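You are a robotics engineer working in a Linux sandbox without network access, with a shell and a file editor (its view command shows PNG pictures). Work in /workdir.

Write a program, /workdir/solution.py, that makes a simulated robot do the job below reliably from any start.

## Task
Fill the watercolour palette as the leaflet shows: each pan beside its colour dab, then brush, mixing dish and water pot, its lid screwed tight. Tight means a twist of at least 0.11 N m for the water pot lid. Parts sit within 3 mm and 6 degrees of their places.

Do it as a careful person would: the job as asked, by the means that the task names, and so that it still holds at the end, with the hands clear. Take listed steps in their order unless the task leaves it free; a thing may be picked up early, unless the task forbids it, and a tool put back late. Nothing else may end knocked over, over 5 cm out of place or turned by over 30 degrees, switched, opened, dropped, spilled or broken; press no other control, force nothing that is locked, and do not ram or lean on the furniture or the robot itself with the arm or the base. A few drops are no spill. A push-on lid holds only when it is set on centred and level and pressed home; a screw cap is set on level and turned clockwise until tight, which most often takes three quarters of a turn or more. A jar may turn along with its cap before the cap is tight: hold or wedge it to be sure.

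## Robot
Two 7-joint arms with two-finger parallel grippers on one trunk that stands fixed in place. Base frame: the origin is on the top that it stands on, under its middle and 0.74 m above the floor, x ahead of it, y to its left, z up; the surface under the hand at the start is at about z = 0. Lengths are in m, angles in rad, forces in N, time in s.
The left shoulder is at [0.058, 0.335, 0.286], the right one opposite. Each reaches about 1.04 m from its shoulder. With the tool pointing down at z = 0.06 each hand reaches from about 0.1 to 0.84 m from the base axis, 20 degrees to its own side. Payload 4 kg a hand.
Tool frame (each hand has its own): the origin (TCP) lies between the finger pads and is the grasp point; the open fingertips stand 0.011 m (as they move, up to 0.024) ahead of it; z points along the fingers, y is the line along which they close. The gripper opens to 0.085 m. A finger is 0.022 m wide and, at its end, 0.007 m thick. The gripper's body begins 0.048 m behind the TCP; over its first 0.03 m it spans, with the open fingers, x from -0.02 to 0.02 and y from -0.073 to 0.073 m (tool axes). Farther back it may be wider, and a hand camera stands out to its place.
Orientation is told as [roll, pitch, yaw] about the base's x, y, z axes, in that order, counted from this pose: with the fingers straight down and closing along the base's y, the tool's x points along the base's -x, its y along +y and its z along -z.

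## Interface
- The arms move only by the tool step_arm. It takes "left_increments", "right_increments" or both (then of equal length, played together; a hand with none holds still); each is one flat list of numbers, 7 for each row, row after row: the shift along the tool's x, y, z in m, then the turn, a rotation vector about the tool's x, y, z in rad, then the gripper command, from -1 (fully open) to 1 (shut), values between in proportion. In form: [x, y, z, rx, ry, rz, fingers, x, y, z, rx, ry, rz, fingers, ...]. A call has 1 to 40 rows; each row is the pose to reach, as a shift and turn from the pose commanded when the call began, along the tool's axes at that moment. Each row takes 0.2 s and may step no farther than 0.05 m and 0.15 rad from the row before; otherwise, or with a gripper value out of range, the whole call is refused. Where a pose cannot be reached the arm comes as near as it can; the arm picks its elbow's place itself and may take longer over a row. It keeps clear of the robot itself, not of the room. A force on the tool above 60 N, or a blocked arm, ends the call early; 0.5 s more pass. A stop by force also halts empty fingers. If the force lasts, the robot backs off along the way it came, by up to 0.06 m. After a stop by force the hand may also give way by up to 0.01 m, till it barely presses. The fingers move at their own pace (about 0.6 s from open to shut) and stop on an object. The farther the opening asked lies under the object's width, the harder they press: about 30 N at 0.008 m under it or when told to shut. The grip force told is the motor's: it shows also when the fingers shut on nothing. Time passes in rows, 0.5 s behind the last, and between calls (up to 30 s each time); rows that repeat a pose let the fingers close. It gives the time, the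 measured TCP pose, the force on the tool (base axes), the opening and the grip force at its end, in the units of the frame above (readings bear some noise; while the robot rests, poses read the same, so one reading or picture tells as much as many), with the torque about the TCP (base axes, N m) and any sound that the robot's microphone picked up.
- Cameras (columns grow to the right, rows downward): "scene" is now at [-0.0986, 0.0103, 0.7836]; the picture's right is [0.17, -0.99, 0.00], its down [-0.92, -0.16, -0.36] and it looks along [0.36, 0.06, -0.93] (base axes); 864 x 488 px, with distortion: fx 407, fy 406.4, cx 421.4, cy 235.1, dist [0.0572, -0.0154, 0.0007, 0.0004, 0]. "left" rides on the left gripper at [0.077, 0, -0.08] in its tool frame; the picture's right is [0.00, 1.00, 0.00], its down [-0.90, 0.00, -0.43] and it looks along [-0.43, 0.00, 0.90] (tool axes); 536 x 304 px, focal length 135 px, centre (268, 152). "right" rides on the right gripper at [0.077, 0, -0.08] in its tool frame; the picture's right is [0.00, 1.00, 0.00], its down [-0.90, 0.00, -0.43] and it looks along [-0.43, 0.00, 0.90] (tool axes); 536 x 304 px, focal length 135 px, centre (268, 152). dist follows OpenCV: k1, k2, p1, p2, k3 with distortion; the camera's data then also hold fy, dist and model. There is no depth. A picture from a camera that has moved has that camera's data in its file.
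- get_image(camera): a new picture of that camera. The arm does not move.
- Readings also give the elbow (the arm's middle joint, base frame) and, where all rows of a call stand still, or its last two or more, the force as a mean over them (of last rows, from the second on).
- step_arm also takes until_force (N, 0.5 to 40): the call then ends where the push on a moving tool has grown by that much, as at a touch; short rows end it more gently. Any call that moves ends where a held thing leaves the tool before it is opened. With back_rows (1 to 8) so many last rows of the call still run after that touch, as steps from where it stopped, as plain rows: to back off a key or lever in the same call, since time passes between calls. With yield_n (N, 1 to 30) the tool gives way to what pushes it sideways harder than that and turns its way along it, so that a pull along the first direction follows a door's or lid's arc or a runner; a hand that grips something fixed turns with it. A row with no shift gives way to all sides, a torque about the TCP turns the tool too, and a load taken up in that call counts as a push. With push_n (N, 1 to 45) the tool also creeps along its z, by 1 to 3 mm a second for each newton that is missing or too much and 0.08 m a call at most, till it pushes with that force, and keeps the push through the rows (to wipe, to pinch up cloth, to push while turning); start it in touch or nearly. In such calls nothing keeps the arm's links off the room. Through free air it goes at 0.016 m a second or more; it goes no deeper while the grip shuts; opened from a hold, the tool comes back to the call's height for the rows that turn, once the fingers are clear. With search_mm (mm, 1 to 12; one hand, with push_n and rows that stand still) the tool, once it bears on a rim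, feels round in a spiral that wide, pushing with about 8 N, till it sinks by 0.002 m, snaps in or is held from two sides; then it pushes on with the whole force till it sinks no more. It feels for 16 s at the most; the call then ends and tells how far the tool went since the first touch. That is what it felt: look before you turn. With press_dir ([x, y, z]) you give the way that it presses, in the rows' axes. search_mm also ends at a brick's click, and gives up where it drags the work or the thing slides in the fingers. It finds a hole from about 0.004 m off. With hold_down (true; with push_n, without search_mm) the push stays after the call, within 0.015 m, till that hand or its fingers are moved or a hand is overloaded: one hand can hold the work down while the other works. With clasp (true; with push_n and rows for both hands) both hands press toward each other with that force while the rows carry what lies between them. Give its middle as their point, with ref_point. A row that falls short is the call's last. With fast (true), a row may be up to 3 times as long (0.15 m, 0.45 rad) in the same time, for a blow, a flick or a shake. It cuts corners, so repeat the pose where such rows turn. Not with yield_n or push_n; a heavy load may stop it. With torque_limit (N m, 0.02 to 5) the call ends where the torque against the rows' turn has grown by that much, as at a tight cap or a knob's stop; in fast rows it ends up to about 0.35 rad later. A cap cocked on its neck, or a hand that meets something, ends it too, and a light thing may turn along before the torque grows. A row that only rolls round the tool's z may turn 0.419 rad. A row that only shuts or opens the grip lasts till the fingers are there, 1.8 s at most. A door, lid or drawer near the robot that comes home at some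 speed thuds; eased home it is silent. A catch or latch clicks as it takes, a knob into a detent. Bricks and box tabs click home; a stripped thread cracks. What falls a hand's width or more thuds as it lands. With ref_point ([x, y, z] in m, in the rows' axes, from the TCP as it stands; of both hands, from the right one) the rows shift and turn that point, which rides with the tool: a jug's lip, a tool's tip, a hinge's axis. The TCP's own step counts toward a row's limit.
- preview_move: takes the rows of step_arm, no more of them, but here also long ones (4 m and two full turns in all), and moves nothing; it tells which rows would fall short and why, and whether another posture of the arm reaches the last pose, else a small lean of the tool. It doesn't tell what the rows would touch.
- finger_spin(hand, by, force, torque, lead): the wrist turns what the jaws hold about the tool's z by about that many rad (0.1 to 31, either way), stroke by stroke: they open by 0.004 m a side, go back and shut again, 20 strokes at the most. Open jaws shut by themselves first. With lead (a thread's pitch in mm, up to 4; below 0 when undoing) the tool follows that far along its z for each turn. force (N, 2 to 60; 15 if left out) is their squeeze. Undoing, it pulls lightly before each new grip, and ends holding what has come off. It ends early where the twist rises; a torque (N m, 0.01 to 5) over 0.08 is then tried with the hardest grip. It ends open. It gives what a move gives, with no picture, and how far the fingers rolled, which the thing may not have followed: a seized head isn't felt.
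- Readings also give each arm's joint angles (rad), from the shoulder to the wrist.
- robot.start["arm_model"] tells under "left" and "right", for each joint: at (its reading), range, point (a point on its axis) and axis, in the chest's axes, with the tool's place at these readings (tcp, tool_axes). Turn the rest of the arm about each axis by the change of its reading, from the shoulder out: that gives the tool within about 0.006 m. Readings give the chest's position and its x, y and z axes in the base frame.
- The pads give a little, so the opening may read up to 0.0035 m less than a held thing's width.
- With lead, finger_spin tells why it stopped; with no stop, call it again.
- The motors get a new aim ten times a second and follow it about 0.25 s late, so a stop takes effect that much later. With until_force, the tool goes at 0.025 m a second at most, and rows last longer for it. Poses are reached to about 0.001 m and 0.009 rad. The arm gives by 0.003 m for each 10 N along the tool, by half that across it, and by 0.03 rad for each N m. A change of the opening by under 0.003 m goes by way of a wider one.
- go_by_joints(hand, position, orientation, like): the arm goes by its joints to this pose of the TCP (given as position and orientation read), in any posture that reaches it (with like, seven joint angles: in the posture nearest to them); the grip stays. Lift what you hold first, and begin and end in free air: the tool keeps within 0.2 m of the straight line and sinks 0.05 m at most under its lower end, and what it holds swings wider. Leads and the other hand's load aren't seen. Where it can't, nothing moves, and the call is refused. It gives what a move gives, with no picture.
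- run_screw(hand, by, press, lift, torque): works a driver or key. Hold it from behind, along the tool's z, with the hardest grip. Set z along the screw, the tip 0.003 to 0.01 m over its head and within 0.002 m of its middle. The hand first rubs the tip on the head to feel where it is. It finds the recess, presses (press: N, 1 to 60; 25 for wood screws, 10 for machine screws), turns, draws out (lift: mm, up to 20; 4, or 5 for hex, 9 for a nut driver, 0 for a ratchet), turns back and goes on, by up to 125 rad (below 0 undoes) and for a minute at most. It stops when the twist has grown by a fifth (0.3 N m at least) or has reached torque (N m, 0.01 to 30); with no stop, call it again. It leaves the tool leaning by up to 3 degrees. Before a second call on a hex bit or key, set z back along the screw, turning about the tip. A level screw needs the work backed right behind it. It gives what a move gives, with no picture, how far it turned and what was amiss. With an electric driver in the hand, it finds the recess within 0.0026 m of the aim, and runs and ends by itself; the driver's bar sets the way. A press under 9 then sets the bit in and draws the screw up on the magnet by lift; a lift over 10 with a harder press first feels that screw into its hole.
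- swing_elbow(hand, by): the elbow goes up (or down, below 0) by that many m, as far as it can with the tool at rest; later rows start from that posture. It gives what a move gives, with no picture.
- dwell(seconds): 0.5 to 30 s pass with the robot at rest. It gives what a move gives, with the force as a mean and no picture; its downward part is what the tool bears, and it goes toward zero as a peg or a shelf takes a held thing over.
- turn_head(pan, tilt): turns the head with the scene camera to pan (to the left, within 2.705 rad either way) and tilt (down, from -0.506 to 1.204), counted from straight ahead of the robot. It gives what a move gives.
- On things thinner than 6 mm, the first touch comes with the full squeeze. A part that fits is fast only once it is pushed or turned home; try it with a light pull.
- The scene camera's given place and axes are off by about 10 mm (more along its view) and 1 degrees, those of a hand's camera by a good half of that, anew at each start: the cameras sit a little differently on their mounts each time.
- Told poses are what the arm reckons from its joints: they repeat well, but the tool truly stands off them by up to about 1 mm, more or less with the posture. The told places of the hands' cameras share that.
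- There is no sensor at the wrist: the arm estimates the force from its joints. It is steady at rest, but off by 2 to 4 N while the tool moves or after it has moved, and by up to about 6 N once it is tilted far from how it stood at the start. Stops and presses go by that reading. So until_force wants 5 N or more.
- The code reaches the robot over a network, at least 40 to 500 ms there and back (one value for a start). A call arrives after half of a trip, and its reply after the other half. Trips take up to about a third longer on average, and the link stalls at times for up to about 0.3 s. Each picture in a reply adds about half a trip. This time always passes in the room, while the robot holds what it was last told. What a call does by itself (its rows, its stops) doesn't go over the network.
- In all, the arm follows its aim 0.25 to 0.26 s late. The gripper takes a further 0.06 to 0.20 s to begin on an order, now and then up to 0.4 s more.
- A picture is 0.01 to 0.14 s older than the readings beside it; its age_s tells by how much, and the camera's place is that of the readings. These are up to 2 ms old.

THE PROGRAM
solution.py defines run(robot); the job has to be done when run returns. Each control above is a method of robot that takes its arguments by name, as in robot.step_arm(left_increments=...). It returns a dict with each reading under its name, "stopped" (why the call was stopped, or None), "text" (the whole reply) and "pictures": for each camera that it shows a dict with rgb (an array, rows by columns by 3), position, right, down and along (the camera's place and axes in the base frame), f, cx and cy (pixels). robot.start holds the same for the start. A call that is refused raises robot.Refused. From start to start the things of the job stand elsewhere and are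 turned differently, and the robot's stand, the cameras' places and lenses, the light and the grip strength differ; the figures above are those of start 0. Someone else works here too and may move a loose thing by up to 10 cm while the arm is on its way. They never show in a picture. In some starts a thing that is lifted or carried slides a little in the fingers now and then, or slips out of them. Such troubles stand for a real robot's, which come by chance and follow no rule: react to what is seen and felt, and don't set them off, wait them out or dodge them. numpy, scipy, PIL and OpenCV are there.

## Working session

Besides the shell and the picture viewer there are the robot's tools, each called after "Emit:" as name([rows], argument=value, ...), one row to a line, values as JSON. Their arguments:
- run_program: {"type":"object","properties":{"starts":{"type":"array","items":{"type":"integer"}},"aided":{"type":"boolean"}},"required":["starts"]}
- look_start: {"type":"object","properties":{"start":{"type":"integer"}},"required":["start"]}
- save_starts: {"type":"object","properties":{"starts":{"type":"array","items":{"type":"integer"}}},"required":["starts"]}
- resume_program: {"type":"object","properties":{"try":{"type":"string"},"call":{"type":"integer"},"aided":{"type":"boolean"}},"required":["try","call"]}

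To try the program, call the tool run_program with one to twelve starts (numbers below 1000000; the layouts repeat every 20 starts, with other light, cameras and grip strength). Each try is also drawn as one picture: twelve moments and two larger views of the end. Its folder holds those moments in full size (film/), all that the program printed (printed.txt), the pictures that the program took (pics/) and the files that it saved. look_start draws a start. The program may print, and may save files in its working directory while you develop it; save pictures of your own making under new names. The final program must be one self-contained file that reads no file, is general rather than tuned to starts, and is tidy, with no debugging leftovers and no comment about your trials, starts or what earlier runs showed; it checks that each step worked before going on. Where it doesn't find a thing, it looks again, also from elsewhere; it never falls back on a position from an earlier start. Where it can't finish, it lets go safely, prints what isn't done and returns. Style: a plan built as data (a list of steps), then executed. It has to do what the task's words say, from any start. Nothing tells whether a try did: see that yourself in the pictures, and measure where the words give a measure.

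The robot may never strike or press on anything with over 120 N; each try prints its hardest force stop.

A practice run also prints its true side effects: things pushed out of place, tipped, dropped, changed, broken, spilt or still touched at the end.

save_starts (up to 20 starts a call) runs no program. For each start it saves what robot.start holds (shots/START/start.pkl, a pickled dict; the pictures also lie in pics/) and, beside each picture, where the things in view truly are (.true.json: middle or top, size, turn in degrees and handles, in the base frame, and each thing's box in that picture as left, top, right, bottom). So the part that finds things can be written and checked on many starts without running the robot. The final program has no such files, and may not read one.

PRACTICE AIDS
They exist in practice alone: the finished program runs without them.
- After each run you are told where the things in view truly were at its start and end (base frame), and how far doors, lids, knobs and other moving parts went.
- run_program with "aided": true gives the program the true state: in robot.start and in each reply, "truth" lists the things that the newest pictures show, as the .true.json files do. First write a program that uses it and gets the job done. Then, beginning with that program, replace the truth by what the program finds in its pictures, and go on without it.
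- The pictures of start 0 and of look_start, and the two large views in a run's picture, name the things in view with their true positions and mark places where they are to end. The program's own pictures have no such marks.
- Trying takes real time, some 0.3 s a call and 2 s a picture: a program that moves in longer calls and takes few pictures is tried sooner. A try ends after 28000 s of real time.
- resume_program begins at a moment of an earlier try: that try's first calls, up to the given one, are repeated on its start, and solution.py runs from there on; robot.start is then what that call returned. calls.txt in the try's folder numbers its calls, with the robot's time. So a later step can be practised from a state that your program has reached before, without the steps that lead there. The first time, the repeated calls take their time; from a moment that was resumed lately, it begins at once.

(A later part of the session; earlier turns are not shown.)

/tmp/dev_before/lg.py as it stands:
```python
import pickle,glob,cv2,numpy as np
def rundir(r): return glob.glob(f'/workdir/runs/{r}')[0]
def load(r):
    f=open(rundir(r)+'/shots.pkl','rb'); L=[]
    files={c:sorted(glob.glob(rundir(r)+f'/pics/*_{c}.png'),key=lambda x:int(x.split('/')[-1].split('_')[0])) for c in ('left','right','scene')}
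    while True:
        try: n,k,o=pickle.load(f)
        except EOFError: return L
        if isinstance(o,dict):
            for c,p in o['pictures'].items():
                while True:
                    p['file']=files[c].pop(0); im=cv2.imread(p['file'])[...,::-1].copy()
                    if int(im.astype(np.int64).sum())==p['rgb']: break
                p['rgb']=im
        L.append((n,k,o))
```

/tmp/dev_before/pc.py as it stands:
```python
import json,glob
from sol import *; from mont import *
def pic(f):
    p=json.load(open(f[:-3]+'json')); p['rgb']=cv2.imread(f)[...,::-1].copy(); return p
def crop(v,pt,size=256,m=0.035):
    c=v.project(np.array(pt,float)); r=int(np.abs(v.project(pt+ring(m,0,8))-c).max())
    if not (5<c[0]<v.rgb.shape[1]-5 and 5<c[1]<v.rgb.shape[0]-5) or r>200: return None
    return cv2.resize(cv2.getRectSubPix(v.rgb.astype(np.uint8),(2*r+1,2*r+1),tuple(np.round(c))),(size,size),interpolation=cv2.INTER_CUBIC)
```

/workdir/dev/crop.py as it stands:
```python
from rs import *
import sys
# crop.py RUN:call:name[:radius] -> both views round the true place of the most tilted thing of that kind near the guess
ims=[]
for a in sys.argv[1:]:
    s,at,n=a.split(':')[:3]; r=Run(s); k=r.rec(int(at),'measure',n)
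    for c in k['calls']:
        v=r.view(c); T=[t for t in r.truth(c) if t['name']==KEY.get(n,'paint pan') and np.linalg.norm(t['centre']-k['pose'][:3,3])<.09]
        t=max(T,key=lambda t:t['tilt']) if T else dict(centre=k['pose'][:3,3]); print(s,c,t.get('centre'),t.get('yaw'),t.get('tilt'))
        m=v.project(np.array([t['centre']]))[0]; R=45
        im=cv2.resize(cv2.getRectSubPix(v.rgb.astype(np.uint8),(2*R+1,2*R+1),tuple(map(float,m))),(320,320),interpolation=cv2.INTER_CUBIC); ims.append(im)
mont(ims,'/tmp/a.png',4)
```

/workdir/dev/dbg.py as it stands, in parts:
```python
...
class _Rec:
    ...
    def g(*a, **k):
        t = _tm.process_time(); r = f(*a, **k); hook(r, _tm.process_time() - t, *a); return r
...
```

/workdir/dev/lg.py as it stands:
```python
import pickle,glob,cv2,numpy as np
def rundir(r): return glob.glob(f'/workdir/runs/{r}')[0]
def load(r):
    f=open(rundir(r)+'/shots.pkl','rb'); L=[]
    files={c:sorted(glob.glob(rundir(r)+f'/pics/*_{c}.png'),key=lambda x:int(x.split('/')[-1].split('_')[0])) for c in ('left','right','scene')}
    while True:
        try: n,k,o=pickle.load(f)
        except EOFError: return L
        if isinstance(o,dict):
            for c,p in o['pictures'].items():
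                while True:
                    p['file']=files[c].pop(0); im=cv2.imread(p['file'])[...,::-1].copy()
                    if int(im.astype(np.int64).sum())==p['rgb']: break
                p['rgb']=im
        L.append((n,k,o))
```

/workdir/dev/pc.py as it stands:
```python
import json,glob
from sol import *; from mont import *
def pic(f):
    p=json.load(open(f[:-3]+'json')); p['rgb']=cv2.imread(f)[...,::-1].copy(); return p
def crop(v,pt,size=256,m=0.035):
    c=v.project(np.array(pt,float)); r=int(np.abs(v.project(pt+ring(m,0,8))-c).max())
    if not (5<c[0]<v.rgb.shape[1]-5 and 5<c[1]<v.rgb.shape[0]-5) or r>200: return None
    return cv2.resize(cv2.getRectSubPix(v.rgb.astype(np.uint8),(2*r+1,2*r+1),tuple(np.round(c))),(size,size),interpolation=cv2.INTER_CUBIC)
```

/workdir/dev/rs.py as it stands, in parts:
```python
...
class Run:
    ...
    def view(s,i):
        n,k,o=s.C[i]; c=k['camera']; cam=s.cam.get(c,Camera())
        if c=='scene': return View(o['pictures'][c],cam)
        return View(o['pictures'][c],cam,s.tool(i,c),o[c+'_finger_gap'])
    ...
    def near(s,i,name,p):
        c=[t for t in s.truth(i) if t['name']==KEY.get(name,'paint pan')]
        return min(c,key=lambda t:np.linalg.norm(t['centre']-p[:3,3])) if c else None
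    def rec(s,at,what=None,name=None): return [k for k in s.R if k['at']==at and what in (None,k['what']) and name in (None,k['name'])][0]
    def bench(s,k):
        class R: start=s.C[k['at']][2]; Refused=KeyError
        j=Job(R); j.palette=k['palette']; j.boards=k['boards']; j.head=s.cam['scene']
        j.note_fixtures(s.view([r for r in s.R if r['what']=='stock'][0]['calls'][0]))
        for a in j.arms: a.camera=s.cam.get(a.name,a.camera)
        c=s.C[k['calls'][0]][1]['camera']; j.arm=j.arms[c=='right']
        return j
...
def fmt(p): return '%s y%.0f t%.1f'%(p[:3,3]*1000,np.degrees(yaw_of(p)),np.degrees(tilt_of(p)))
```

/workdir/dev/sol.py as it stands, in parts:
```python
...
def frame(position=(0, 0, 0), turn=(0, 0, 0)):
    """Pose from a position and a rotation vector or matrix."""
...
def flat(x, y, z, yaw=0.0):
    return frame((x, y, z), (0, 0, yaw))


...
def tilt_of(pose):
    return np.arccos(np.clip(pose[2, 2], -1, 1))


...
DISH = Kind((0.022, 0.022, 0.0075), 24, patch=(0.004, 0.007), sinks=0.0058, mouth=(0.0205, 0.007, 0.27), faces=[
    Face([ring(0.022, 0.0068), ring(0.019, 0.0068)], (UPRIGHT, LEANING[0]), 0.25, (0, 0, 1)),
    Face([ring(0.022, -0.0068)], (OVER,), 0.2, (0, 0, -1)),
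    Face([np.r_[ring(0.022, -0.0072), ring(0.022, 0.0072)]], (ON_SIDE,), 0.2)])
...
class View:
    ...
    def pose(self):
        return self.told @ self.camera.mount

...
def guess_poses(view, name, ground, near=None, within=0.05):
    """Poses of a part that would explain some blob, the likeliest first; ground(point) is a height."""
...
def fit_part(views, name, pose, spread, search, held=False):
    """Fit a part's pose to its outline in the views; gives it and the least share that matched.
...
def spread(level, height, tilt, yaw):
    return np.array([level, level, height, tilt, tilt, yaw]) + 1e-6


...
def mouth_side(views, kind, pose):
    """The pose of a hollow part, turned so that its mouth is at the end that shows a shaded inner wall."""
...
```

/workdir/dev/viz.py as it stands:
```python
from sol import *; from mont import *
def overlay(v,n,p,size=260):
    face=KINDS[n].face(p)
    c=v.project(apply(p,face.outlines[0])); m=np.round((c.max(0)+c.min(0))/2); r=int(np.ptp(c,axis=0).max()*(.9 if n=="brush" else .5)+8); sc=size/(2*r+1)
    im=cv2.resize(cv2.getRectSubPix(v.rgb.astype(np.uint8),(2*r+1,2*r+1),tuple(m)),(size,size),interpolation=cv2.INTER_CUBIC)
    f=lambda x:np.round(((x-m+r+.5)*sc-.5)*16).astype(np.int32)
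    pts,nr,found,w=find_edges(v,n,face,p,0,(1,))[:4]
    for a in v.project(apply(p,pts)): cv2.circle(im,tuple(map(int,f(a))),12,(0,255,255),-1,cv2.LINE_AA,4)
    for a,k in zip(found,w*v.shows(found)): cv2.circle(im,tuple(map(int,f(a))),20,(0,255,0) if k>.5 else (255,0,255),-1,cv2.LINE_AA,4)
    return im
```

```bash
cd /workdir; grep -vE "^\s*$" runs/020_start29/printed.txt | cut -c1-190 | head -90
```

```text
  [6 17s] camera [1.5 0.9 3.9] [ 3.1 -1.4 -9.4] [235.8 232.7 225.8] palette [294. 188.   0.] y-0 t0.0 [11] misfit 0.04
  [17 44s] camera [ 6.2  2.3 -7.6] [-1.9  1.5 -1.6] [215.4 212.7 206.6] palette [311.1 185.9   0. ] y-0 t0.0 [8, 11, 10, 12, 11] misfit 0.14
  [30 73s] camera [ 2.2 -2.3  4.1] [-5.5  3.1  5.6] [188.5 188.7 180.6] palette [310.2 186.7   0. ] y0 t0.0 [9, 11, 11, 9, 9] misfit 0.18
  [34 81s] stock 10.5s grey(310,485)1.2 green(442,380)1.4 yellow(409,425)1.4 teal(270,341)1.5 dish(364,-236)1.6 pink(277,420)1.9 lid(375,-138)2.1 black(386,479)2.3 brown(222,-176)2.9 brush(4
  [34 81s] plan brush right w9 lean0/0 play14 c0.4/1.1  1.5s
  [38 104s] measure brush [ 416.6 -155.6   18.4] y6 t0.1 c0.10  | err [ 1.6 -1.6  0.4] y-0 true t9
  [38 104s] measure lid [ 375.3 -140.2   11.3] y141 t4.0 c0.05  | err [ 1.3 -1.2 -0.7] y-37 true t0
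  [38 104s] plan brush right w9 lean0/0 play14 c0.0/0.5  0.0s
  [44 116s] DROP brush [332.2 107.4  61.5] y1 t0.1
put brush: dropped
  [49 123s] measure brush NONE at [356.4  38.3   4.5] y0 t0.0| err [  2.4   4.3 -21.5] y-2 true t16
  [49 123s] stock 0.7s brush(357,35)2.2 MISSING purple
put brush: it is not where it was thought to be
  [50 127s] plan brush right w9 lean17/15 play14 c1.4/2.0  0.5s
  [54 132s] measure brush NONE at [357.3  34.7  25.1] y-13 t2.2| err [ 3.3  0.7 -0.9] y-15 true t16
  [54 132s] stock 0.7s brush(358,34)2.1 MISSING purple
put brush: it is not where it was thought to be
  [54 132s] plan brush right w9 lean14/15 play14 c1.6/1.9  0.4s
  [58 141s] measure brush [355.5  32.2  26.3] y2 t13.9 c0.08  | err [ 1.5 -1.8  0.3] y0 true t16
  [58 141s] plan brush right w9 lean2/15 play14 c0.6/1.2  0.2s
  [64 152s] DROP brush [320.5 127.3  60.5] y1 t3.3
put brush: dropped
  [68 157s] measure brush NONE at [346.6  60.   22.5] y0 t0.0| err [-3.4 21.  -3.5] y-3 true t24
  [68 157s] stock 0.6s brush(355,42)2.0 MISSING purple
put brush: it is not where it was thought to be
  [68 157s] plan brush right w9 lean1/0 play14 c2.1/2.5 STAGE 4.3s
  [72 170s] measure brush NONE at [354.6  41.8  23.7] y-19 t1.4| err [ 4.6  2.8 -2.3] y-22 true t24
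  [72 170s] stock 0.7s brush(353,42)2.2 MISSING purple
put brush: it is not where it was thought to be
  [72 170s] plan brush right w9 lean2/0 play14 c2.1/2.3 STAGE 3.3s
  [76 181s] measure brush NONE at [353.3  41.8  24.7] y-17 t1.9| err [ 3.3  2.8 -1.3] y-20 true t24
  [76 181s] stock 0.8s brush(360,71)4.3 MISSING purple
put brush: it is not where it was thought to be
  [76 181s] plan brush right w9 lean1/0 play14 c2.6/3.0 STAGE 6.5s
  [80 196s] measure brush NONE at [360.4  70.9  23.3] y167 t1.5| err [10.4 31.9 -2.7] y-16 true t24
  [80 196s] stock 0.6s  MISSING purple brush
put brush: it is not where it was thought to be
  [84 206s] stock 0.5s  MISSING purple brush
  [87 217s] stock 0.3s  MISSING purple brush
  [89 219s] stock 0.3s  MISSING purple brush
  [91 223s] stock 0.3s  MISSING purple brush
  [93 225s] stock 0.2s  MISSING purple brush
  [97 235s] stock 0.3s purple(97,427)2.3 MISSING brush
  [101 246s] stock 0.0s  MISSING brush
  [106 263s] stock 0.0s  MISSING brush
  [110 274s] stock 0.0s  MISSING brush
  [113 279s] stock 0.0s  MISSING brush
  [116 286s] stock 0.0s  MISSING brush
  [120 296s] stock 0.0s  MISSING brush
  [123 303s] stock 0.0s  MISSING brush
  [126 310s] stock 0.0s  MISSING brush
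  [128 313s] stock 0.0s  MISSING brush
  [131 319s] stock 0.0s  MISSING brush
  [136 333s] stock 0.1s  MISSING brush
  [140 339s] measure brush NONE at [354.4 -55.9  11.7] y90 t0.6| err [  4.4 -94.9 -14.3] y-3 true t24
  [140 339s] stock 0.1s  MISSING brush
put brush: it is not to be seen
  [144 348s] stock 0.1s brush(352,39)2.5 MISSING
  [149 361s] measure brush [350.3  38.7  25.7] y3 t22.7 c0.10  | err [ 0.3 -0.3 -0.3] y0 true t24
  [149 361s] plan brush left w9 lean23/0 play14 c0.0/0.5  0.0s
  [153 369s] measure brush [350.   38.6  26.3] y3 t22.0 c0.06  | err [ 0.  -0.4  0.3] y-0 true t24
  [153 369s] plan brush left w9 lean22/0 play14 c0.0/0.3  0.0s
  [159 378s] load brush | err [-0.1  1.1  4.4] y-0 true t9
put brush: it slipped out of the fingers
  [167 388s] measure brush [310.6 176.7  30.1] y0 t0.0 c0.15  | err [ 0.6 -0.3  0.1] y0 true t9
  [167 388s] plan dish left w44 lean1/0 play14 c0.6/1.4  1.4s
  [171 397s] measure dish [ 366.9 -237.2   13.1] y131 t1.3 c0.05  | err [-0.1 -0.2 -0.9] y17 true t0
  [171 397s] plan dish left w44 lean0/0 play14 c0.6/1.1  0.9s
  [177 410s] DROP dish [286.9  50.5  70.6] y102 t0.3
put dish: dropped
  [181 414s] measure dish NONE at [308.4 -27.1   7.5] y0 t0.0| err [ 43.4 -40.1  -4.5] y-39 true t167
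  [181 414s] stock 1.2s dish(266,14)2.9 MISSING
put dish: it is not where it was thought to be
  [186 423s] measure dish [265.8  14.   11.8] y-19 t166.7 c0.33  | err [ 0.8  1.  -0.2] y32 true t167
  [186 423s] plan dish left w44 lean51/30 play14 c3.0/4.4 STAGE 1.1s
  [199 450s] measure dish [191.9  14.6   7.6] y82 t0.5 c0.01  | err [-0.1  0.6 -0.4] y44 true t0
  [199 450s] plan dish left w44 lean0/0 play14 c0.6/0.8  0.4s
  [199 450s] plan dish left w44 lean0/0 play14 c0.6/0.8  0.4s
  [203 457s] measure dish [191.9  14.6   7.5] y83 t0.7 c0.06  | err [-0.1  0.6 -0.5] y45 true t0
  [203 457s] plan dish left w44 lean0/0 play14 c0.6/0.7  0.7s
  [209 467s] DROP dish [262.3  62.1  60.2] y175 t0.3
put dish: dropped
  [213 473s] measure dish [204.4  22.6   7.6] y-35 t0.7 c0.02  | err [ 0.4  0.6 -0.4] y14 true t0
  [213 473s] plan dish left w44 lean0/0 play14 c0.6/0.8  0.8s
  [219 484s] held dish [-0.1 -0.1 -0. ] [ 0.   0.5 -0.1] m0.79 prior | err [0.2 0.  0.4] y30 true t0
  [219 484s] load dish | err [0.1 0.  0.5] y30 true t0
  [221 487s] lower True [-0.1  0.6  0.7] palette [310.  186.7   0. ] y0 t0.0
  [227 494s] measure dish [278.7  73.2  25.6] y166 t0.6 c0.10  | err [-0.3  0.2 -0.4] y31 true t0
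  [227 494s] plan pot left w36 lean0/0 play14 c0.4/0.7  0.1s
  [231 499s] measure pot [315.2 -60.   23.2] y-137 t2.1 c0.12  | err [ 0.2  1.  -0.8] y-0 true t0
```

```bash
cd /workdir; for s in 27 37 93; do echo == $s; grep -vE "^\s*$" runs/020_start$s/printed.txt | grep -A22 "DROP dish" | cut -c1-170 | head -32; done
```

```text
== 27
  [87 213s] DROP dish [ 294.3 -145.3   72.2] y-80 t0.3
put dish: dropped
  [91 219s] measure dish [ 290.4 -212.9   15.2] y-177 t173.5 c0.24  | err [-0.6 -0.9 -0.8] y-14 true t174
  [95 227s] measure dish [ 290.6 -213.    14.5] y174 t172.6 c0.27  | err [-0.4 -1.  -1.5] y-23 true t174
  [95 227s] measure red [ 240.3 -224.    10.8] y91 t0.5 c0.12  | err [ 0.3  0.  -1.2] y-0 true t0
  [95 227s] plan dish right w44 lean40/45 play14 c3.6/5.9 STAGE 3.2s
  [110 267s] measure dish [ 409.7 -361.    27.9] y135 t89.7 c0.34  | err [-0.3 -0.  -0.1] y11 true t90
  [110 267s] plan dish right w44 lean60/30 play14 c1.3/3.2 STAGE 2.0s
  [120 293s] plan dish right w44 lean0/0 play14 c0.6/0.9  0.4s
  [124 300s] measure dish [ 409.4 -359.4   13.3] y89 t1.1 c0.00  | err [ 0.4 -0.4 -0.7] y-3 true t0
  [124 300s] plan dish right w44 lean0/0 play14 c0.6/0.8  0.4s
put dish: the fingers met something on the way down
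  [128 309s] plan dish right w44 lean0/0 play14 c0.6/0.9  0.5s
  [132 315s] measure dish [ 409.3 -359.2   13. ] y89 t0.6 c0.09  | err [-0.7 -0.2 -1. ] y-3 true t0
  [132 315s] plan dish right w44 lean0/0 play14 c0.6/0.8  0.4s
  [138 328s] DROP dish [ 329.8 -177.1   71.6] y-163 t0.2
put dish: dropped
  [142 335s] measure dish NONE at [ 361.6 -250.4   13.5] y0 t0.0| err [  6.6  13.6 -14.5] y-11 true t71
  [142 335s] measure pot [ 361.1 -234.8   20.9] y91 t5.8 c0.44  | err [-0.9  0.2 -3.1] y1 true t0
  [142 335s] measure lid [ 360.3 -296.8   11.4] y-146 t1.6 c0.07  | err [-0.7  0.2 -0.6] y38 true t0
  [142 335s] stock 1.4s dish(346,-182)3.2 MISSING
put dish: it is not where it was thought to be
  [142 335s] plan dish right w44 lean21/0 play14 c0.6/1.1  1.2s
  [146 347s] measure dish NONE at [ 346.4 -181.9   32.7] y177 t20.8| err [-8.6 82.1  4.7] y-14 true t71
  [146 347s] measure pot [ 361.7 -236.3   22.6] y90 t4.7 c0.23  | err [-0.3 -1.3 -1.4] y0 true t0
  [146 347s] stock 1.2s  MISSING dish
put dish: it is not where it was thought to be
  [150 358s] stock 1.0s  MISSING dish
  [152 368s] stock 0.5s  MISSING dish
  [154 372s] stock 0.7s  MISSING dish
  [156 376s] stock 0.7s dish(355,-265)4.2 MISSING
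  [160 386s] measure dish NONE at [ 354.7 -264.5   28.1] y-1 t87.0| err [-0.3 -0.5  0.1] y-12 true t71
== 37
  [96 211s] DROP dish [ 350.6 -222.2   71. ] y-111 t0.3
put dish: dropped
  [100 216s] measure dish NONE at [ 368.2 -300.6   13.5] y0 t0.0| err [  4.2 -31.6 -36.5] y19 true t0
  [100 216s] measure lid [ 355.4 -328.4   10.9] y68 t6.3 c0.30  | err [-0.6 -0.4 -1.1] y-30 true t0
  [100 216s] stock 1.1s dish(352,-244)5.1 MISSING blue
put dish: it is not where it was thought to be
  [101 220s] plan dish right w44 lean19/0 play14 c0.7/1.4  1.7s
  [105 229s] measure dish NONE at [ 351.6 -244.    21.7] y38 t18.7| err [-12.4  25.  -28.3] y-33 true t0
  [105 229s] measure pot NONE at [ 358.5 -258.2   23.7] y8 t0.5| err [ 0.5  0.8 -0.3] y1 true t0
  [105 229s] stock 1.5s blue(157,-425)2.0 MISSING dish pot
put dish: it is not where it was thought to be
  [108 238s] stock 1.0s dish(384,-280)2.1 pot(357,-258)5.3 MISSING
  [112 250s] measure dish NONE at [ 384.3 -280.    13.2] y122 t0.6| err [  7.3  10.  -13.8] y-5 true t54
  [112 250s] measure pot [ 358.  -259.5   23.2] y8 t1.2 c0.27  | err [-0.  -0.5 -0.8] y1 true t0
  [112 250s] stock 1.0s  MISSING dish
  [114 255s] stock 0.4s  MISSING dish
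  [116 258s] stock 0.5s  MISSING dish
  [118 261s] stock 0.6s  MISSING dish
  [120 264s] stock 0.6s  MISSING dish
  [124 270s] measure dish NONE at [ 341.7 -382.6   13.4] y15 t0.9| err [-35.3 -92.6 -13.6] y-22 true t54
  [124 270s] stock 0.7s  MISSING dish
  [128 277s] measure dish NONE at [ 304.5 -248.    13.5] y48 t0.8| err [-72.5  42.  -13.5] y11 true t54
  [128 277s] stock 1.0s  MISSING dish
== 93
  [103 242s] DROP dish [ 270.8 -192.6   69.7] y-137 t0.3
put dish: dropped
  [107 248s] measure dish NONE at [ 268.4 -270.7   13.5] y0 t0.0| err [-21.6 -21.7 -36.5] y13 true t0
  [107 248s] measure brown [ 233.4 -319.6   11.6] y152 t3.7 c0.03  | err [ 0.4 -0.6 -0.4] y1 true t0
  [107 248s] measure lid [ 283.5 -322.9   11.6] y-47 t3.9 c0.10  | err [ 0.5 -0.9 -0.4] y43 true t0
  [107 248s] stock 1.4s dish(292,-262)4.8 MISSING
put dish: it is not where it was thought to be
  [107 248s] plan dish right w44 lean21/0 play14 c0.7/2.2  6.1s
  [111 265s] measure dish NONE at [ 292.3 -261.9   20.9] y-162 t20.6| err [  2.3 -12.9 -29.1] y31 true t0
  [111 265s] measure pot NONE at [ 283.7 -249.1   23.8] y-0 t0.6| err [ 0.7  0.9 -0.2] y-0 true t0
  [111 265s] measure lid [ 283.5 -322.6   12. ] y-52 t5.7 c0.22  | err [ 0.5 -0.6 -0. ] y38 true t0
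  [111 265s] stock 1.2s  MISSING dish pot
put dish: it is not where it was thought to be
  [114 275s] stock 1.3s dish(306,-259)2.2 MISSING pot
  [118 288s] measure dish NONE at [ 306.1 -259.1   13.3] y123 t0.3| err [ 16.1 -10.1 -36.7] y-44 true t0
  [118 288s] stock 1.1s  MISSING dish pot
  [120 294s] stock 0.6s dish(281,-254)5.2 MISSING pot
  [124 301s] measure dish NONE at [ 281.4 -254.    13.9] y5 t3.9| err [ -8.6  -5.  -36.1] y18 true t0
  [124 301s] stock 1.1s  MISSING dish pot
  [126 308s] stock 0.8s  MISSING dish pot
  [128 312s] stock 0.3s  MISSING dish pot
  [130 316s] stock 0.6s dish(283,-239)4.7 MISSING pot
  [134 323s] measure dish NONE at [ 282.6 -238.8   13.8] y43 t1.4| err [ -7.4  10.2 -36.2] y-34 true t0
```

```bash
cd /workdir; grep -vE "^\s*$" runs/020_start29/printed.txt | cut -c1-170 | tail -42; echo; grep -vE "^\s*$" runs/020_start93/printed.txt | grep -E "measure dish|STOP|^put" | cut -c1-170 | sed -n 8,50p
```

```text
  [237 510s] DROP pot [339.1  59.5  63.6] y174 t0.1
put pot: dropped
  [242 516s] measure pot [328.3   8.1  17.9] y66 t1.3 c0.19  | err [ 0.3  0.1 -0.1] y0 true t0
  [242 516s] plan pot left w36 lean0/0 play14 c0.4/0.8  0.0s
  [242 516s] plan pot left w36 lean0/0 play14 c0.4/0.8  0.0s
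  [247 525s] measure pot [328.1   8.3  17.6] y66 t3.3 c0.11  | err [ 0.1  0.3 -0.4] y-0 true t0
  [247 525s] plan pot left w36 lean0/0 play14 c0.4/0.5  0.0s
  [253 535s] DROP pot [341.9  73.1  61.2] y90 t0.2
put pot: dropped
  [258 541s] measure pot [300.    9.7  17.5] y14 t90.5 c0.42  | err [ 0.   0.7 -0.5] y1 true t90
  [262 549s] measure pot [300.5   9.2  17.2] y14 t88.7 c0.52  | err [ 0.5  0.2 -0.8] y1 true t90
  [262 549s] plan pot left w36 lean45/45 play14 c1.6/3.3 STAGE 0.3s
  [273 570s] plan pot left w36 lean0/0 play14 c0.4/1.3  0.1s
  [277 576s] measure pot [305.7 -89.5  23.6] y60 t3.0 c0.14  | err [ 0.7  0.5 -0.4] y0 true t0
  [277 576s] plan pot left w36 lean0/0 play14 c0.4/1.2  0.1s
  [283 586s] held pot [1.1 0.  0.6] [ 0.2 -4.1  0.1] m0.63 prior | err [0.9 0.8 0.8] y0 true t0
  [283 586s] load pot | err [0.3 0.8 0.2] y0 true t0
  [285 589s] lower True [0.7 0.5 0.2] palette [309.9 186.4   0. ] y0 t0.0
  [291 597s] measure pot [342.6  72.7  34.7] y-0 t2.0 c0.14  | err [ 0.6 -0.3 -1.3] y-0 true t0
  [291 597s] plan lid left w34 lean0/0 play14 c0.0/0.9  0.1s
  [295 603s] measure lid [ 375.4 -138.7   10.8] y142 t2.2 c0.00  | err [ 0.4  0.3 -1.2] y-36 true t0
  [295 603s] plan lid left w34 lean0/0 play14 c0.0/0.8  0.1s
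  [301 613s] DROP lid [352.5   2.9  71.7] y51 t0.2
put lid: dropped
  [305 618s] measure lid [363.3 -72.4  11.5] y-1 t2.7 c0.00  | err [ 0.3  0.6 -0.5] y-6 true t0
  [305 618s] plan lid left w34 lean0/0 play14 c0.0/0.8  0.1s
  [311 630s] DROP lid [340.9  72.5  77.8] y90 t0.3
put lid: dropped
  [316 636s] measure lid [352.5  16.1   5.6] y-49 t5.0 c0.10  | err [ 0.5  0.1 -0.4] y20 true t0
  [316 636s] plan lid left w34 lean0/0 play14 c0.0/0.7  0.1s
  [323 645s] held lid [1.  0.2 0.2] [0.3 1.8 0.1] m0.71 prior | err [0.1 0.  0.9] y-26 true t0
  [323 645s] load lid | err [-0.1 -0.5  0.3] y-26 true t0
  [325 648s] lower True [0.6 0.3 0.9] palette [310.1 186.1   0. ] y0 t0.0
  [326 702s] STOP the twist at the wrist rose to the torque asked for []
  [326 702s] spin 9.268 [0.3406, 0.0733, 0.0748]
  [331 707s] measure lid [341.   72.9  51.3] y4 t2.9 c0.22  | err [ 0.  -0.1 -1.7] y-5 true t0
  [335 718s] measure dish [278.1  76.3  25.1] y-3 t0.7 c0.19  | err [ 0.1  0.3 -0.9] y-45 true t0
  [335 718s] measure lid [341.   73.   51.4] y-13 t4.1 c0.15  | err [ 0.   0.  -1.6] y-22 true t0
  [340 730s] measure brush [315.  178.   31.3] y-2 t2.0 c0.15  | err [ 0.  -0.   1.3] y1 true t9
  [344 736s] measure brush [315.  178.5  30.5] y-3 t0.2 c0.18  | err [-0.   0.5  0.5] y0 true t9
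The palette is filled and the lid is tight.
calls 346 sim 743.9 real 1185 cpu 131

put dish: it is not where it was thought to be
  [118 288s] measure dish NONE at [ 306.1 -259.1   13.3] y123 t0.3| err [ 16.1 -10.1 -36.7] y-44 true t0
  [124 301s] measure dish NONE at [ 281.4 -254.    13.9] y5 t3.9| err [ -8.6  -5.  -36.1] y18 true t0
  [134 323s] measure dish NONE at [ 282.6 -238.8   13.8] y43 t1.4| err [ -7.4  10.2 -36.2] y-34 true t0
  [138 332s] measure dish NONE at [ 317.3 -295.3   13.6] y65 t1.0| err [ 27.3 -46.3 -36.4] y-12 true t0
  [142 343s] measure dish NONE at [ 207.9 -273.6   19.9] y-106 t22.2| err [-56.1 -54.6  -8.1] y-5 true t57
  [146 351s] measure dish NONE at [ 240.9 -309.9   20.1] y-31 t25.3| err [-23.1 -90.9  -7.9] y-20 true t57
  [150 362s] measure dish NONE at [ 352.  -280.9   28.2] y-77 t88.3| err [ 88.  -61.9   0.2] y24 true t57
  [155 374s] measure dish NONE at [ 257.3 -378.4   27.9] y-79 t90.3| err [  -6.7 -159.4   -0.1] y22 true t57
  [159 386s] measure dish NONE at [ 284.  -159.9   24.3] y48 t0.3| err [20.  59.1 -3.7] y-31 true t57
  [163 395s] measure dish NONE at [ 230.6 -126.    24. ] y61 t1.1| err [-33.4  93.   -4. ] y-18 true t57
  [169 411s] measure dish NONE at [294.1 259.9  20.9] y-18 t19.9| err [ 30.1 478.9  -7.1] y-7 true t57
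  [174 425s] measure dish NONE at [ 228.2 -368.    28. ] y115 t89.4| err [ -35.8 -149.    -0. ] y36 true t57
  [178 435s] measure dish [ 264.2 -222.3    9.1] y59 t171.7 c0.58  | err [  0.2  -3.3 -18.9] y-20 true t57
  [182 444s] measure dish NONE at [ 264.2 -222.3   10.6] y59 t171.7| err [  0.2  -3.3 -17.4] y-20 true t57
put dish: it is not where it was thought to be
  [198 482s] measure dish NONE at [ 196.5 -419.    20.5] y3 t26.3| err [ -67.5 -200.    -7.5] y14 true t57
  [204 494s] measure dish NONE at [ 219.2 -184.7   26.3] y103 t0.3| err [-44.8  34.3  -1.7] y24 true t57
  [208 502s] measure dish NONE at [ 286.1 -123.6   25.2] y30 t0.6| err [22.1 95.4 -2.8] y41 true t57
  [212 511s] measure dish NONE at [ 372.1 -406.8   20.6] y-2 t21.6| err [ 108.1 -187.8   -7.4] y9 true t57
  [217 522s] measure dish NONE at [ 336.3 -390.    27.9] y-37 t88.5| err [  72.3 -171.    -0.1] y-26 true t57
  [221 530s] measure dish NONE at [ 348.1 -355.6   13.5] y-142 t0.5| err [  84.1 -136.6  -14.5] y-41 true t57
  [225 538s] measure dish NONE at [ 283.9 -420.6   13.7] y158 t1.1| err [  19.9 -201.6  -14.3] y-11 true t57
  [229 547s] measure dish NONE at [ 189.4 -291.9   12.7] y-47 t4.3| err [-74.6 -72.9 -15.3] y-36 true t57
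  [237 569s] measure dish NONE at [ 266.4 -236.8   19.7] y158 t22.7| err [  2.4 -17.8  -8.3] y-11 true t57
  [250 613s] measure dish NONE at [ 280.3 -212.3   13. ] y71 t0.8| err [ 16.3   6.7 -15. ] y-8 true t57
  [268 658s] measure dish NONE at [ 234.7 -341.4   20.2] y102 t20.2| err [ -29.3 -122.4   -7.8] y23 true t57
  [273 668s] measure dish NONE at [ 204.6 -246.2   21.6] y-177 t20.0| err [-59.4 -27.2  -6.4] y14 true t57
  [293 723s] measure dish NONE at [ 232.3 -278.4   13. ] y17 t3.5| err [-31.7 -59.4 -15. ] y28 true t57
  [297 732s] measure dish NONE at [ 177.2 -230.5   12.3] y65 t2.4| err [-86.8 -11.5 -15.7] y-14 true t57
  [302 741s] measure dish NONE at [ 171.7 -208.3   20.7] y125 t18.0| err [-92.3  10.7  -7.3] y-44 true t57
  [306 750s] measure dish NONE at [ 300.4 -179.4   14.9] y162 t20.5| err [ 36.4  39.6 -13.1] y-7 true t57
  [310 758s] measure dish NONE at [ 312.6 -213.8    6.6] y151 t3.5| err [ 48.6   5.2 -21.4] y-18 true t57
  [314 767s] measure dish NONE at [ 359.1 -319.8   14.4] y80 t0.9| err [  95.1 -100.8  -13.6] y1 true t57
  [318 775s] measure dish NONE at [ 219.9 -161.    33.2] y162 t21.8| err [-44.1  58.    5.2] y-7 true t57
  [322 783s] measure dish NONE at [ 205.6 -224.1   20. ] y126 t20.7| err [-58.4  -5.1  -8. ] y-43 true t57
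  [326 792s] measure dish NONE at [170.8  69.6   7. ] y114 t3.3| err [-93.2 288.6 -21. ] y35 true t57
  [330 800s] measure dish NONE at [284.1 -51.5  26. ] y43 t1.6| err [ 20.1 167.5  -2. ] y-36 true t57
  [336 818s] measure dish NONE at [-29.5 375.2  21.4] y-1 t91.3| err [-293.5  594.2   -6.6] y10 true t57
  [340 826s] measure dish NONE at [274.8 185.4  20.7] y-161 t19.3| err [ 10.8 404.4  -7.3] y30 true t57
  [345 840s] measure dish NONE at [ 172.5 -291.1   20.6] y-90 t19.6| err [-91.5 -72.1  -7.4] y11 true t57
  [350 854s] measure dish NONE at [104.5 377.8   7.3] y14 t2.8| err [-159.5  596.8  -20.7] y25 true t57
  [355 865s] measure dish NONE at [ 342.7 -314.1   20.6] y97 t17.1| err [ 78.7 -95.1  -7.4] y18 true t57
```

```bash
cd /workdir/dev; ./py crop.py 020_start37:100:dish 020_start37:112:dish 020_start93:107:dish 020_start93:118:dish 020_start27:142:dish 020_start27:160:dish
```

```text
020_start37 98 [0.364, -0.269, 0.05] 71.0 0
020_start37 100 [0.364, -0.269, 0.05] 71.0 0
020_start37 110 [0.377, -0.29, 0.027] 37.0 54
020_start37 112 [0.377, -0.29, 0.027] 37.0 54
020_start93 105 [0.29, -0.249, 0.05] 167.0 0
020_start93 107 [0.29, -0.249, 0.05] 167.0 0
020_start93 116 [0.29, -0.249, 0.05] 167.0 0
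020_start93 118 [0.29, -0.249, 0.05] 167.0 0
020_start27 140 [0.355, -0.264, 0.028] -169.0 71
020_start27 142 [0.355, -0.264, 0.028] -169.0 71
020_start27 158 [0.355, -0.264, 0.028] -169.0 71
020_start27 160 [0.355, -0.264, 0.028] -169.0 71
```

View /tmp/a.png

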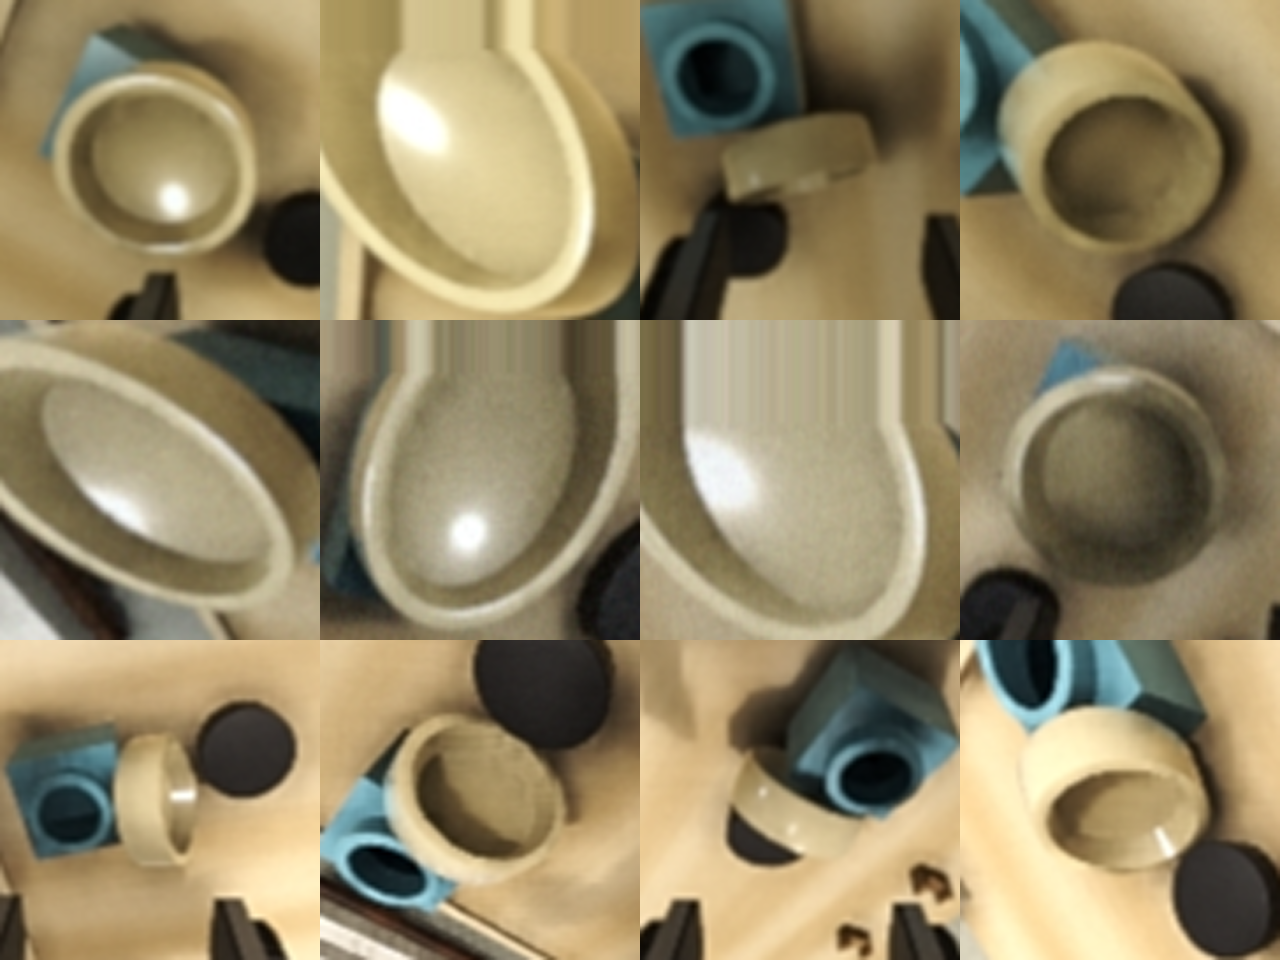

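```bash
cd /workdir/dev; cat > t_x.py <<'E'
from rs import *
import sys
for s,ats in (('020_start37',[100,105,112]),('020_start93',[107,111,118,124,178,182,237,250]),('020_start27',[142,160])):
  r=Run(s)
  for at in ats:
    k=r.rec(at,'measure','dish'); j=r.bench(k); vs=[r.view(c) for c in k['calls']]
    t=r.near(k['calls'][1],'dish',k['pose']) or r.near(k['calls'][0],'dish',k['pose'])
    res=[]
    for yaw in np.radians(range(0,360,45 if t['tilt']>10 else 360)):
        p=flat(*t['centre'],yaw)@frame(turn=(np.radians(t['tilt']),0,0))
        q,m=fit_part(vs,'dish',p,spread(0.005,0.006,0.15,0.2),5)
        q=mouth_side(vs,DISH,q); q,m=fit_part(vs,'dish',q,spread(0.005,0.006,0.2,0.2),2)
        res.append((m,fmt(q),[round(fit_part([v],'dish',q,spread(0,0,0,0),1)[1],2) for v in vs]))
    print(s,at,t['centre'],t['tilt'],*['\n   %.2f %s %s'%x for x in sorted(res)[::-1][:2]])
    for v in vs:
        G=guess_poses(v,'dish',j.ground); print('     G',' '.join('#%d c%.1f t%.0f d%.0f'%(i,g.cost,np.degrees(tilt_of(g.pose)),1000*np.linalg.norm(g.pose[:2,3]-t['centre'][:2])) for i,g in enumerate(G) if np.linalg.norm(g.pose[:2,3]-t['centre'][:2])<.03)[:110])
E
./py t_x.py
```

```text
020_start37 100 [0.364, -0.269, 0.05] 0 
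   0.77 [ 363.6 -269.7   50. ] y-2 t0.5 [np.float64(0.78), np.float64(0.93)]
     G #1 c4.1 t0 d17 #2 c4.1 t20 d16 #9 c5.4 t90 d14 #11 c5.6 t180 d17 #17 c6.4 t90 d17 #19 c7.0 t0 d25 #25 c7.7 t90
     G #0 c2.7 t20 d29 #6 c4.1 t90 d26 #12 c5.4 t20 d15 #13 c5.4 t0 d12 #15 c6.0 t20 d2 #16 c6.0 t90 d16 #20 c6.9 t18
020_start37 105 [0.364, -0.269, 0.05] 0 
   0.76 [ 363.5 -269.4   49.8] y-0 t1.0 [np.float64(0.91), np.float64(0.74)]
     G #7 c6.5 t20 d23 #8 c7.1 t0 d11 #9 c7.2 t0 d20 #11 c7.5 t90 d21 #14 c7.6 t20 d11 #15 c8.2 t90 d13 #17 c8.6 t180
     G #11 c6.0 t90 d22 #13 c6.1 t20 d25 #16 c6.3 t0 d28 #24 c7.8 t180 d28 #25 c9.7 t20 d21
020_start37 112 [0.377, -0.29, 0.027] 54 
   0.79 [ 377.2 -290.1   26.9] y16 t53.7 [np.float64(0.81), np.float64(0.95)] 
   0.31 [ 376.3 -288.4   28.1] y-140 t54.6 [np.float64(0.33), np.float64(0.39)]
     G #11 c8.3 t0 d22 #12 c8.7 t20 d22 #13 c9.8 t180 d22 #14 c9.9 t90 d25
     G #1 c4.6 t20 d10 #5 c5.9 t90 d12 #6 c6.1 t20 d3 #17 c7.6 t90 d1
020_start93 107 [0.29, -0.249, 0.05] 0 
   0.76 [ 289.5 -249.3   49.5] y-0 t0.8 [np.float64(0.85), np.float64(0.77)]
     G #2 c4.6 t0 d14 #4 c4.7 t20 d7 #11 c6.1 t180 d14 #18 c6.8 t20 d16 #19 c6.8 t0 d13 #20 c7.0 t90 d19 #23 c7.4 t0 
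     G #0 c2.9 t0 d15 #1 c3.0 t20 d15 #3 c4.4 t180 d15 #5 c5.0 t90 d12 #11 c5.9 t0 d23 #18 c6.6 t0 d17 #19 c6.6 t20 d
020_start93 111 [0.29, -0.249, 0.05] 0 
   0.86 [ 290.2 -249.2   50.1] y-2 t0.7 [np.float64(0.88), np.float64(0.84)]
     G #0 c3.7 t90 d27 #15 c6.3 t0 d12 #18 c6.6 t20 d17 #22 c6.9 t90 d16 #28 c7.8 t180 d12
     G 
020_start93 118 [0.29, -0.249, 0.05] 0 
   0.68 [ 289.6 -249.7   49.6] y130 t179.5 [np.float64(0.69), np.float64(0.87)]
     G #0 c3.7 t20 d28 #4 c5.4 t90 d26 #6 c5.9 t20 d4 #8 c6.1 t20 d14 #9 c6.2 t0 d13 #10 c6.7 t90 d17 #14 c7.7 t180 d
     G #12 c6.7 t0 d16 #13 c6.8 t20 d14 #17 c7.8 t90 d13 #18 c8.2 t180 d16
020_start93 124 [0.29, -0.249, 0.05] 0 
   0.86 [ 290.1 -249.6   49.6] y-3 t0.4 [np.float64(0.95), np.float64(0.87)]
     G #0 c3.4 t20 d23 #1 c3.4 t90 d20 #2 c3.7 t0 d25 #10 c5.2 t180 d25 #12 c5.6 t20 d21 #14 c5.6 t0 d16 #16 c5.8 t20
     G #3 c4.6 t20 d26 #24 c6.8 t20 d20 #26 c7.6 t0 d12 #27 c7.8 t90 d16
020_start93 178 [0.264, -0.219, 0.028] 57 
   0.85 [ 265.6 -219.6   27.7] y-174 t61.1 [np.float64(0.85), np.float64(0.87)] 
   0.74 [ 265.5 -219.2   28.4] y-134 t55.9 [np.float64(0.74), np.float64(0.91)]
     G #12 c5.8 t20 d1 #20 c6.9 t0 d5 #27 c8.4 t180 d5
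     G #0 c3.1 t0 d23 #3 c3.8 t20 d6 #4 c4.0 t0 d11 #7 c4.6 t180 d23 #15 c5.1 t20 d17 #19 c5.5 t180 d11
020_start93 182 [0.264, -0.219, 0.028] 57 
   0.65 [ 265.5 -219.5   28. ] y178 t59.3 [np.float64(0.68), np.float64(0.65)] 
   0.39 [ 265.5 -219.1   27.8] y130 t58.3 [np.float64(0.57), np.float64(0.37)]
     G #4 c5.0 t20 d5
     G 
020_start93 237 [0.264, -0.219, 0.028] 57 
   0.75 [ 265.2 -219.8   27.5] y-169 t120.9 [np.float64(0.79), np.float64(0.86)] 
   0.44 [ 265.7 -221.2   25.9] y-135 t53.9 [np.float64(0.43), np.float64(0.49)]
     G #21 c9.8 t90 d26
     G #0 c3.0 t0 d2 #1 c3.9 t20 d4 #5 c4.5 t180 d2 #17 c6.5 t90 d2
020_start93 250 [0.264, -0.219, 0.028] 57 
   0.61 [ 265.3 -219.5   28.4] y-175 t122.5 [np.float64(0.63), np.float64(0.82)] 
   0.37 [ 264.9 -220.6   28. ] y11 t58.1 [np.float64(0.38), np.float64(0.5)]
     G #11 c8.9 t90 d25
     G #0 c2.7 t20 d4 #1 c2.8 t0 d6 #4 c4.3 t180 d6 #11 c5.4 t90 d1
020_start27 142 [0.355, -0.264, 0.028] 71 
   0.75 [ 354.6 -263.6   27.9] y3 t71.9 [np.float64(0.84), np.float64(0.73)] 
   0.40 [ 355.1 -263.9   23.6] y172 t73.9 [np.float64(0.44), np.float64(0.44)]
     G 
     G #2 c3.7 t20 d19 #7 c5.1 t0 d5 #8 c5.3 t20 d2 #9 c5.3 t0 d25 #23 c6.6 t180 d5 #24 c6.8 t180 d25
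020_start27 160 [0.355, -0.264, 0.028] 71 
   0.59 [ 355.3 -265.3   28.1] y-0 t68.4 [np.float64(0.61), np.float64(0.8)] 
   0.45 [ 356.  -268.    30.2] y41 t65.7 [np.float64(0.46), np.float64(0.46)]
     G 
     G 
```

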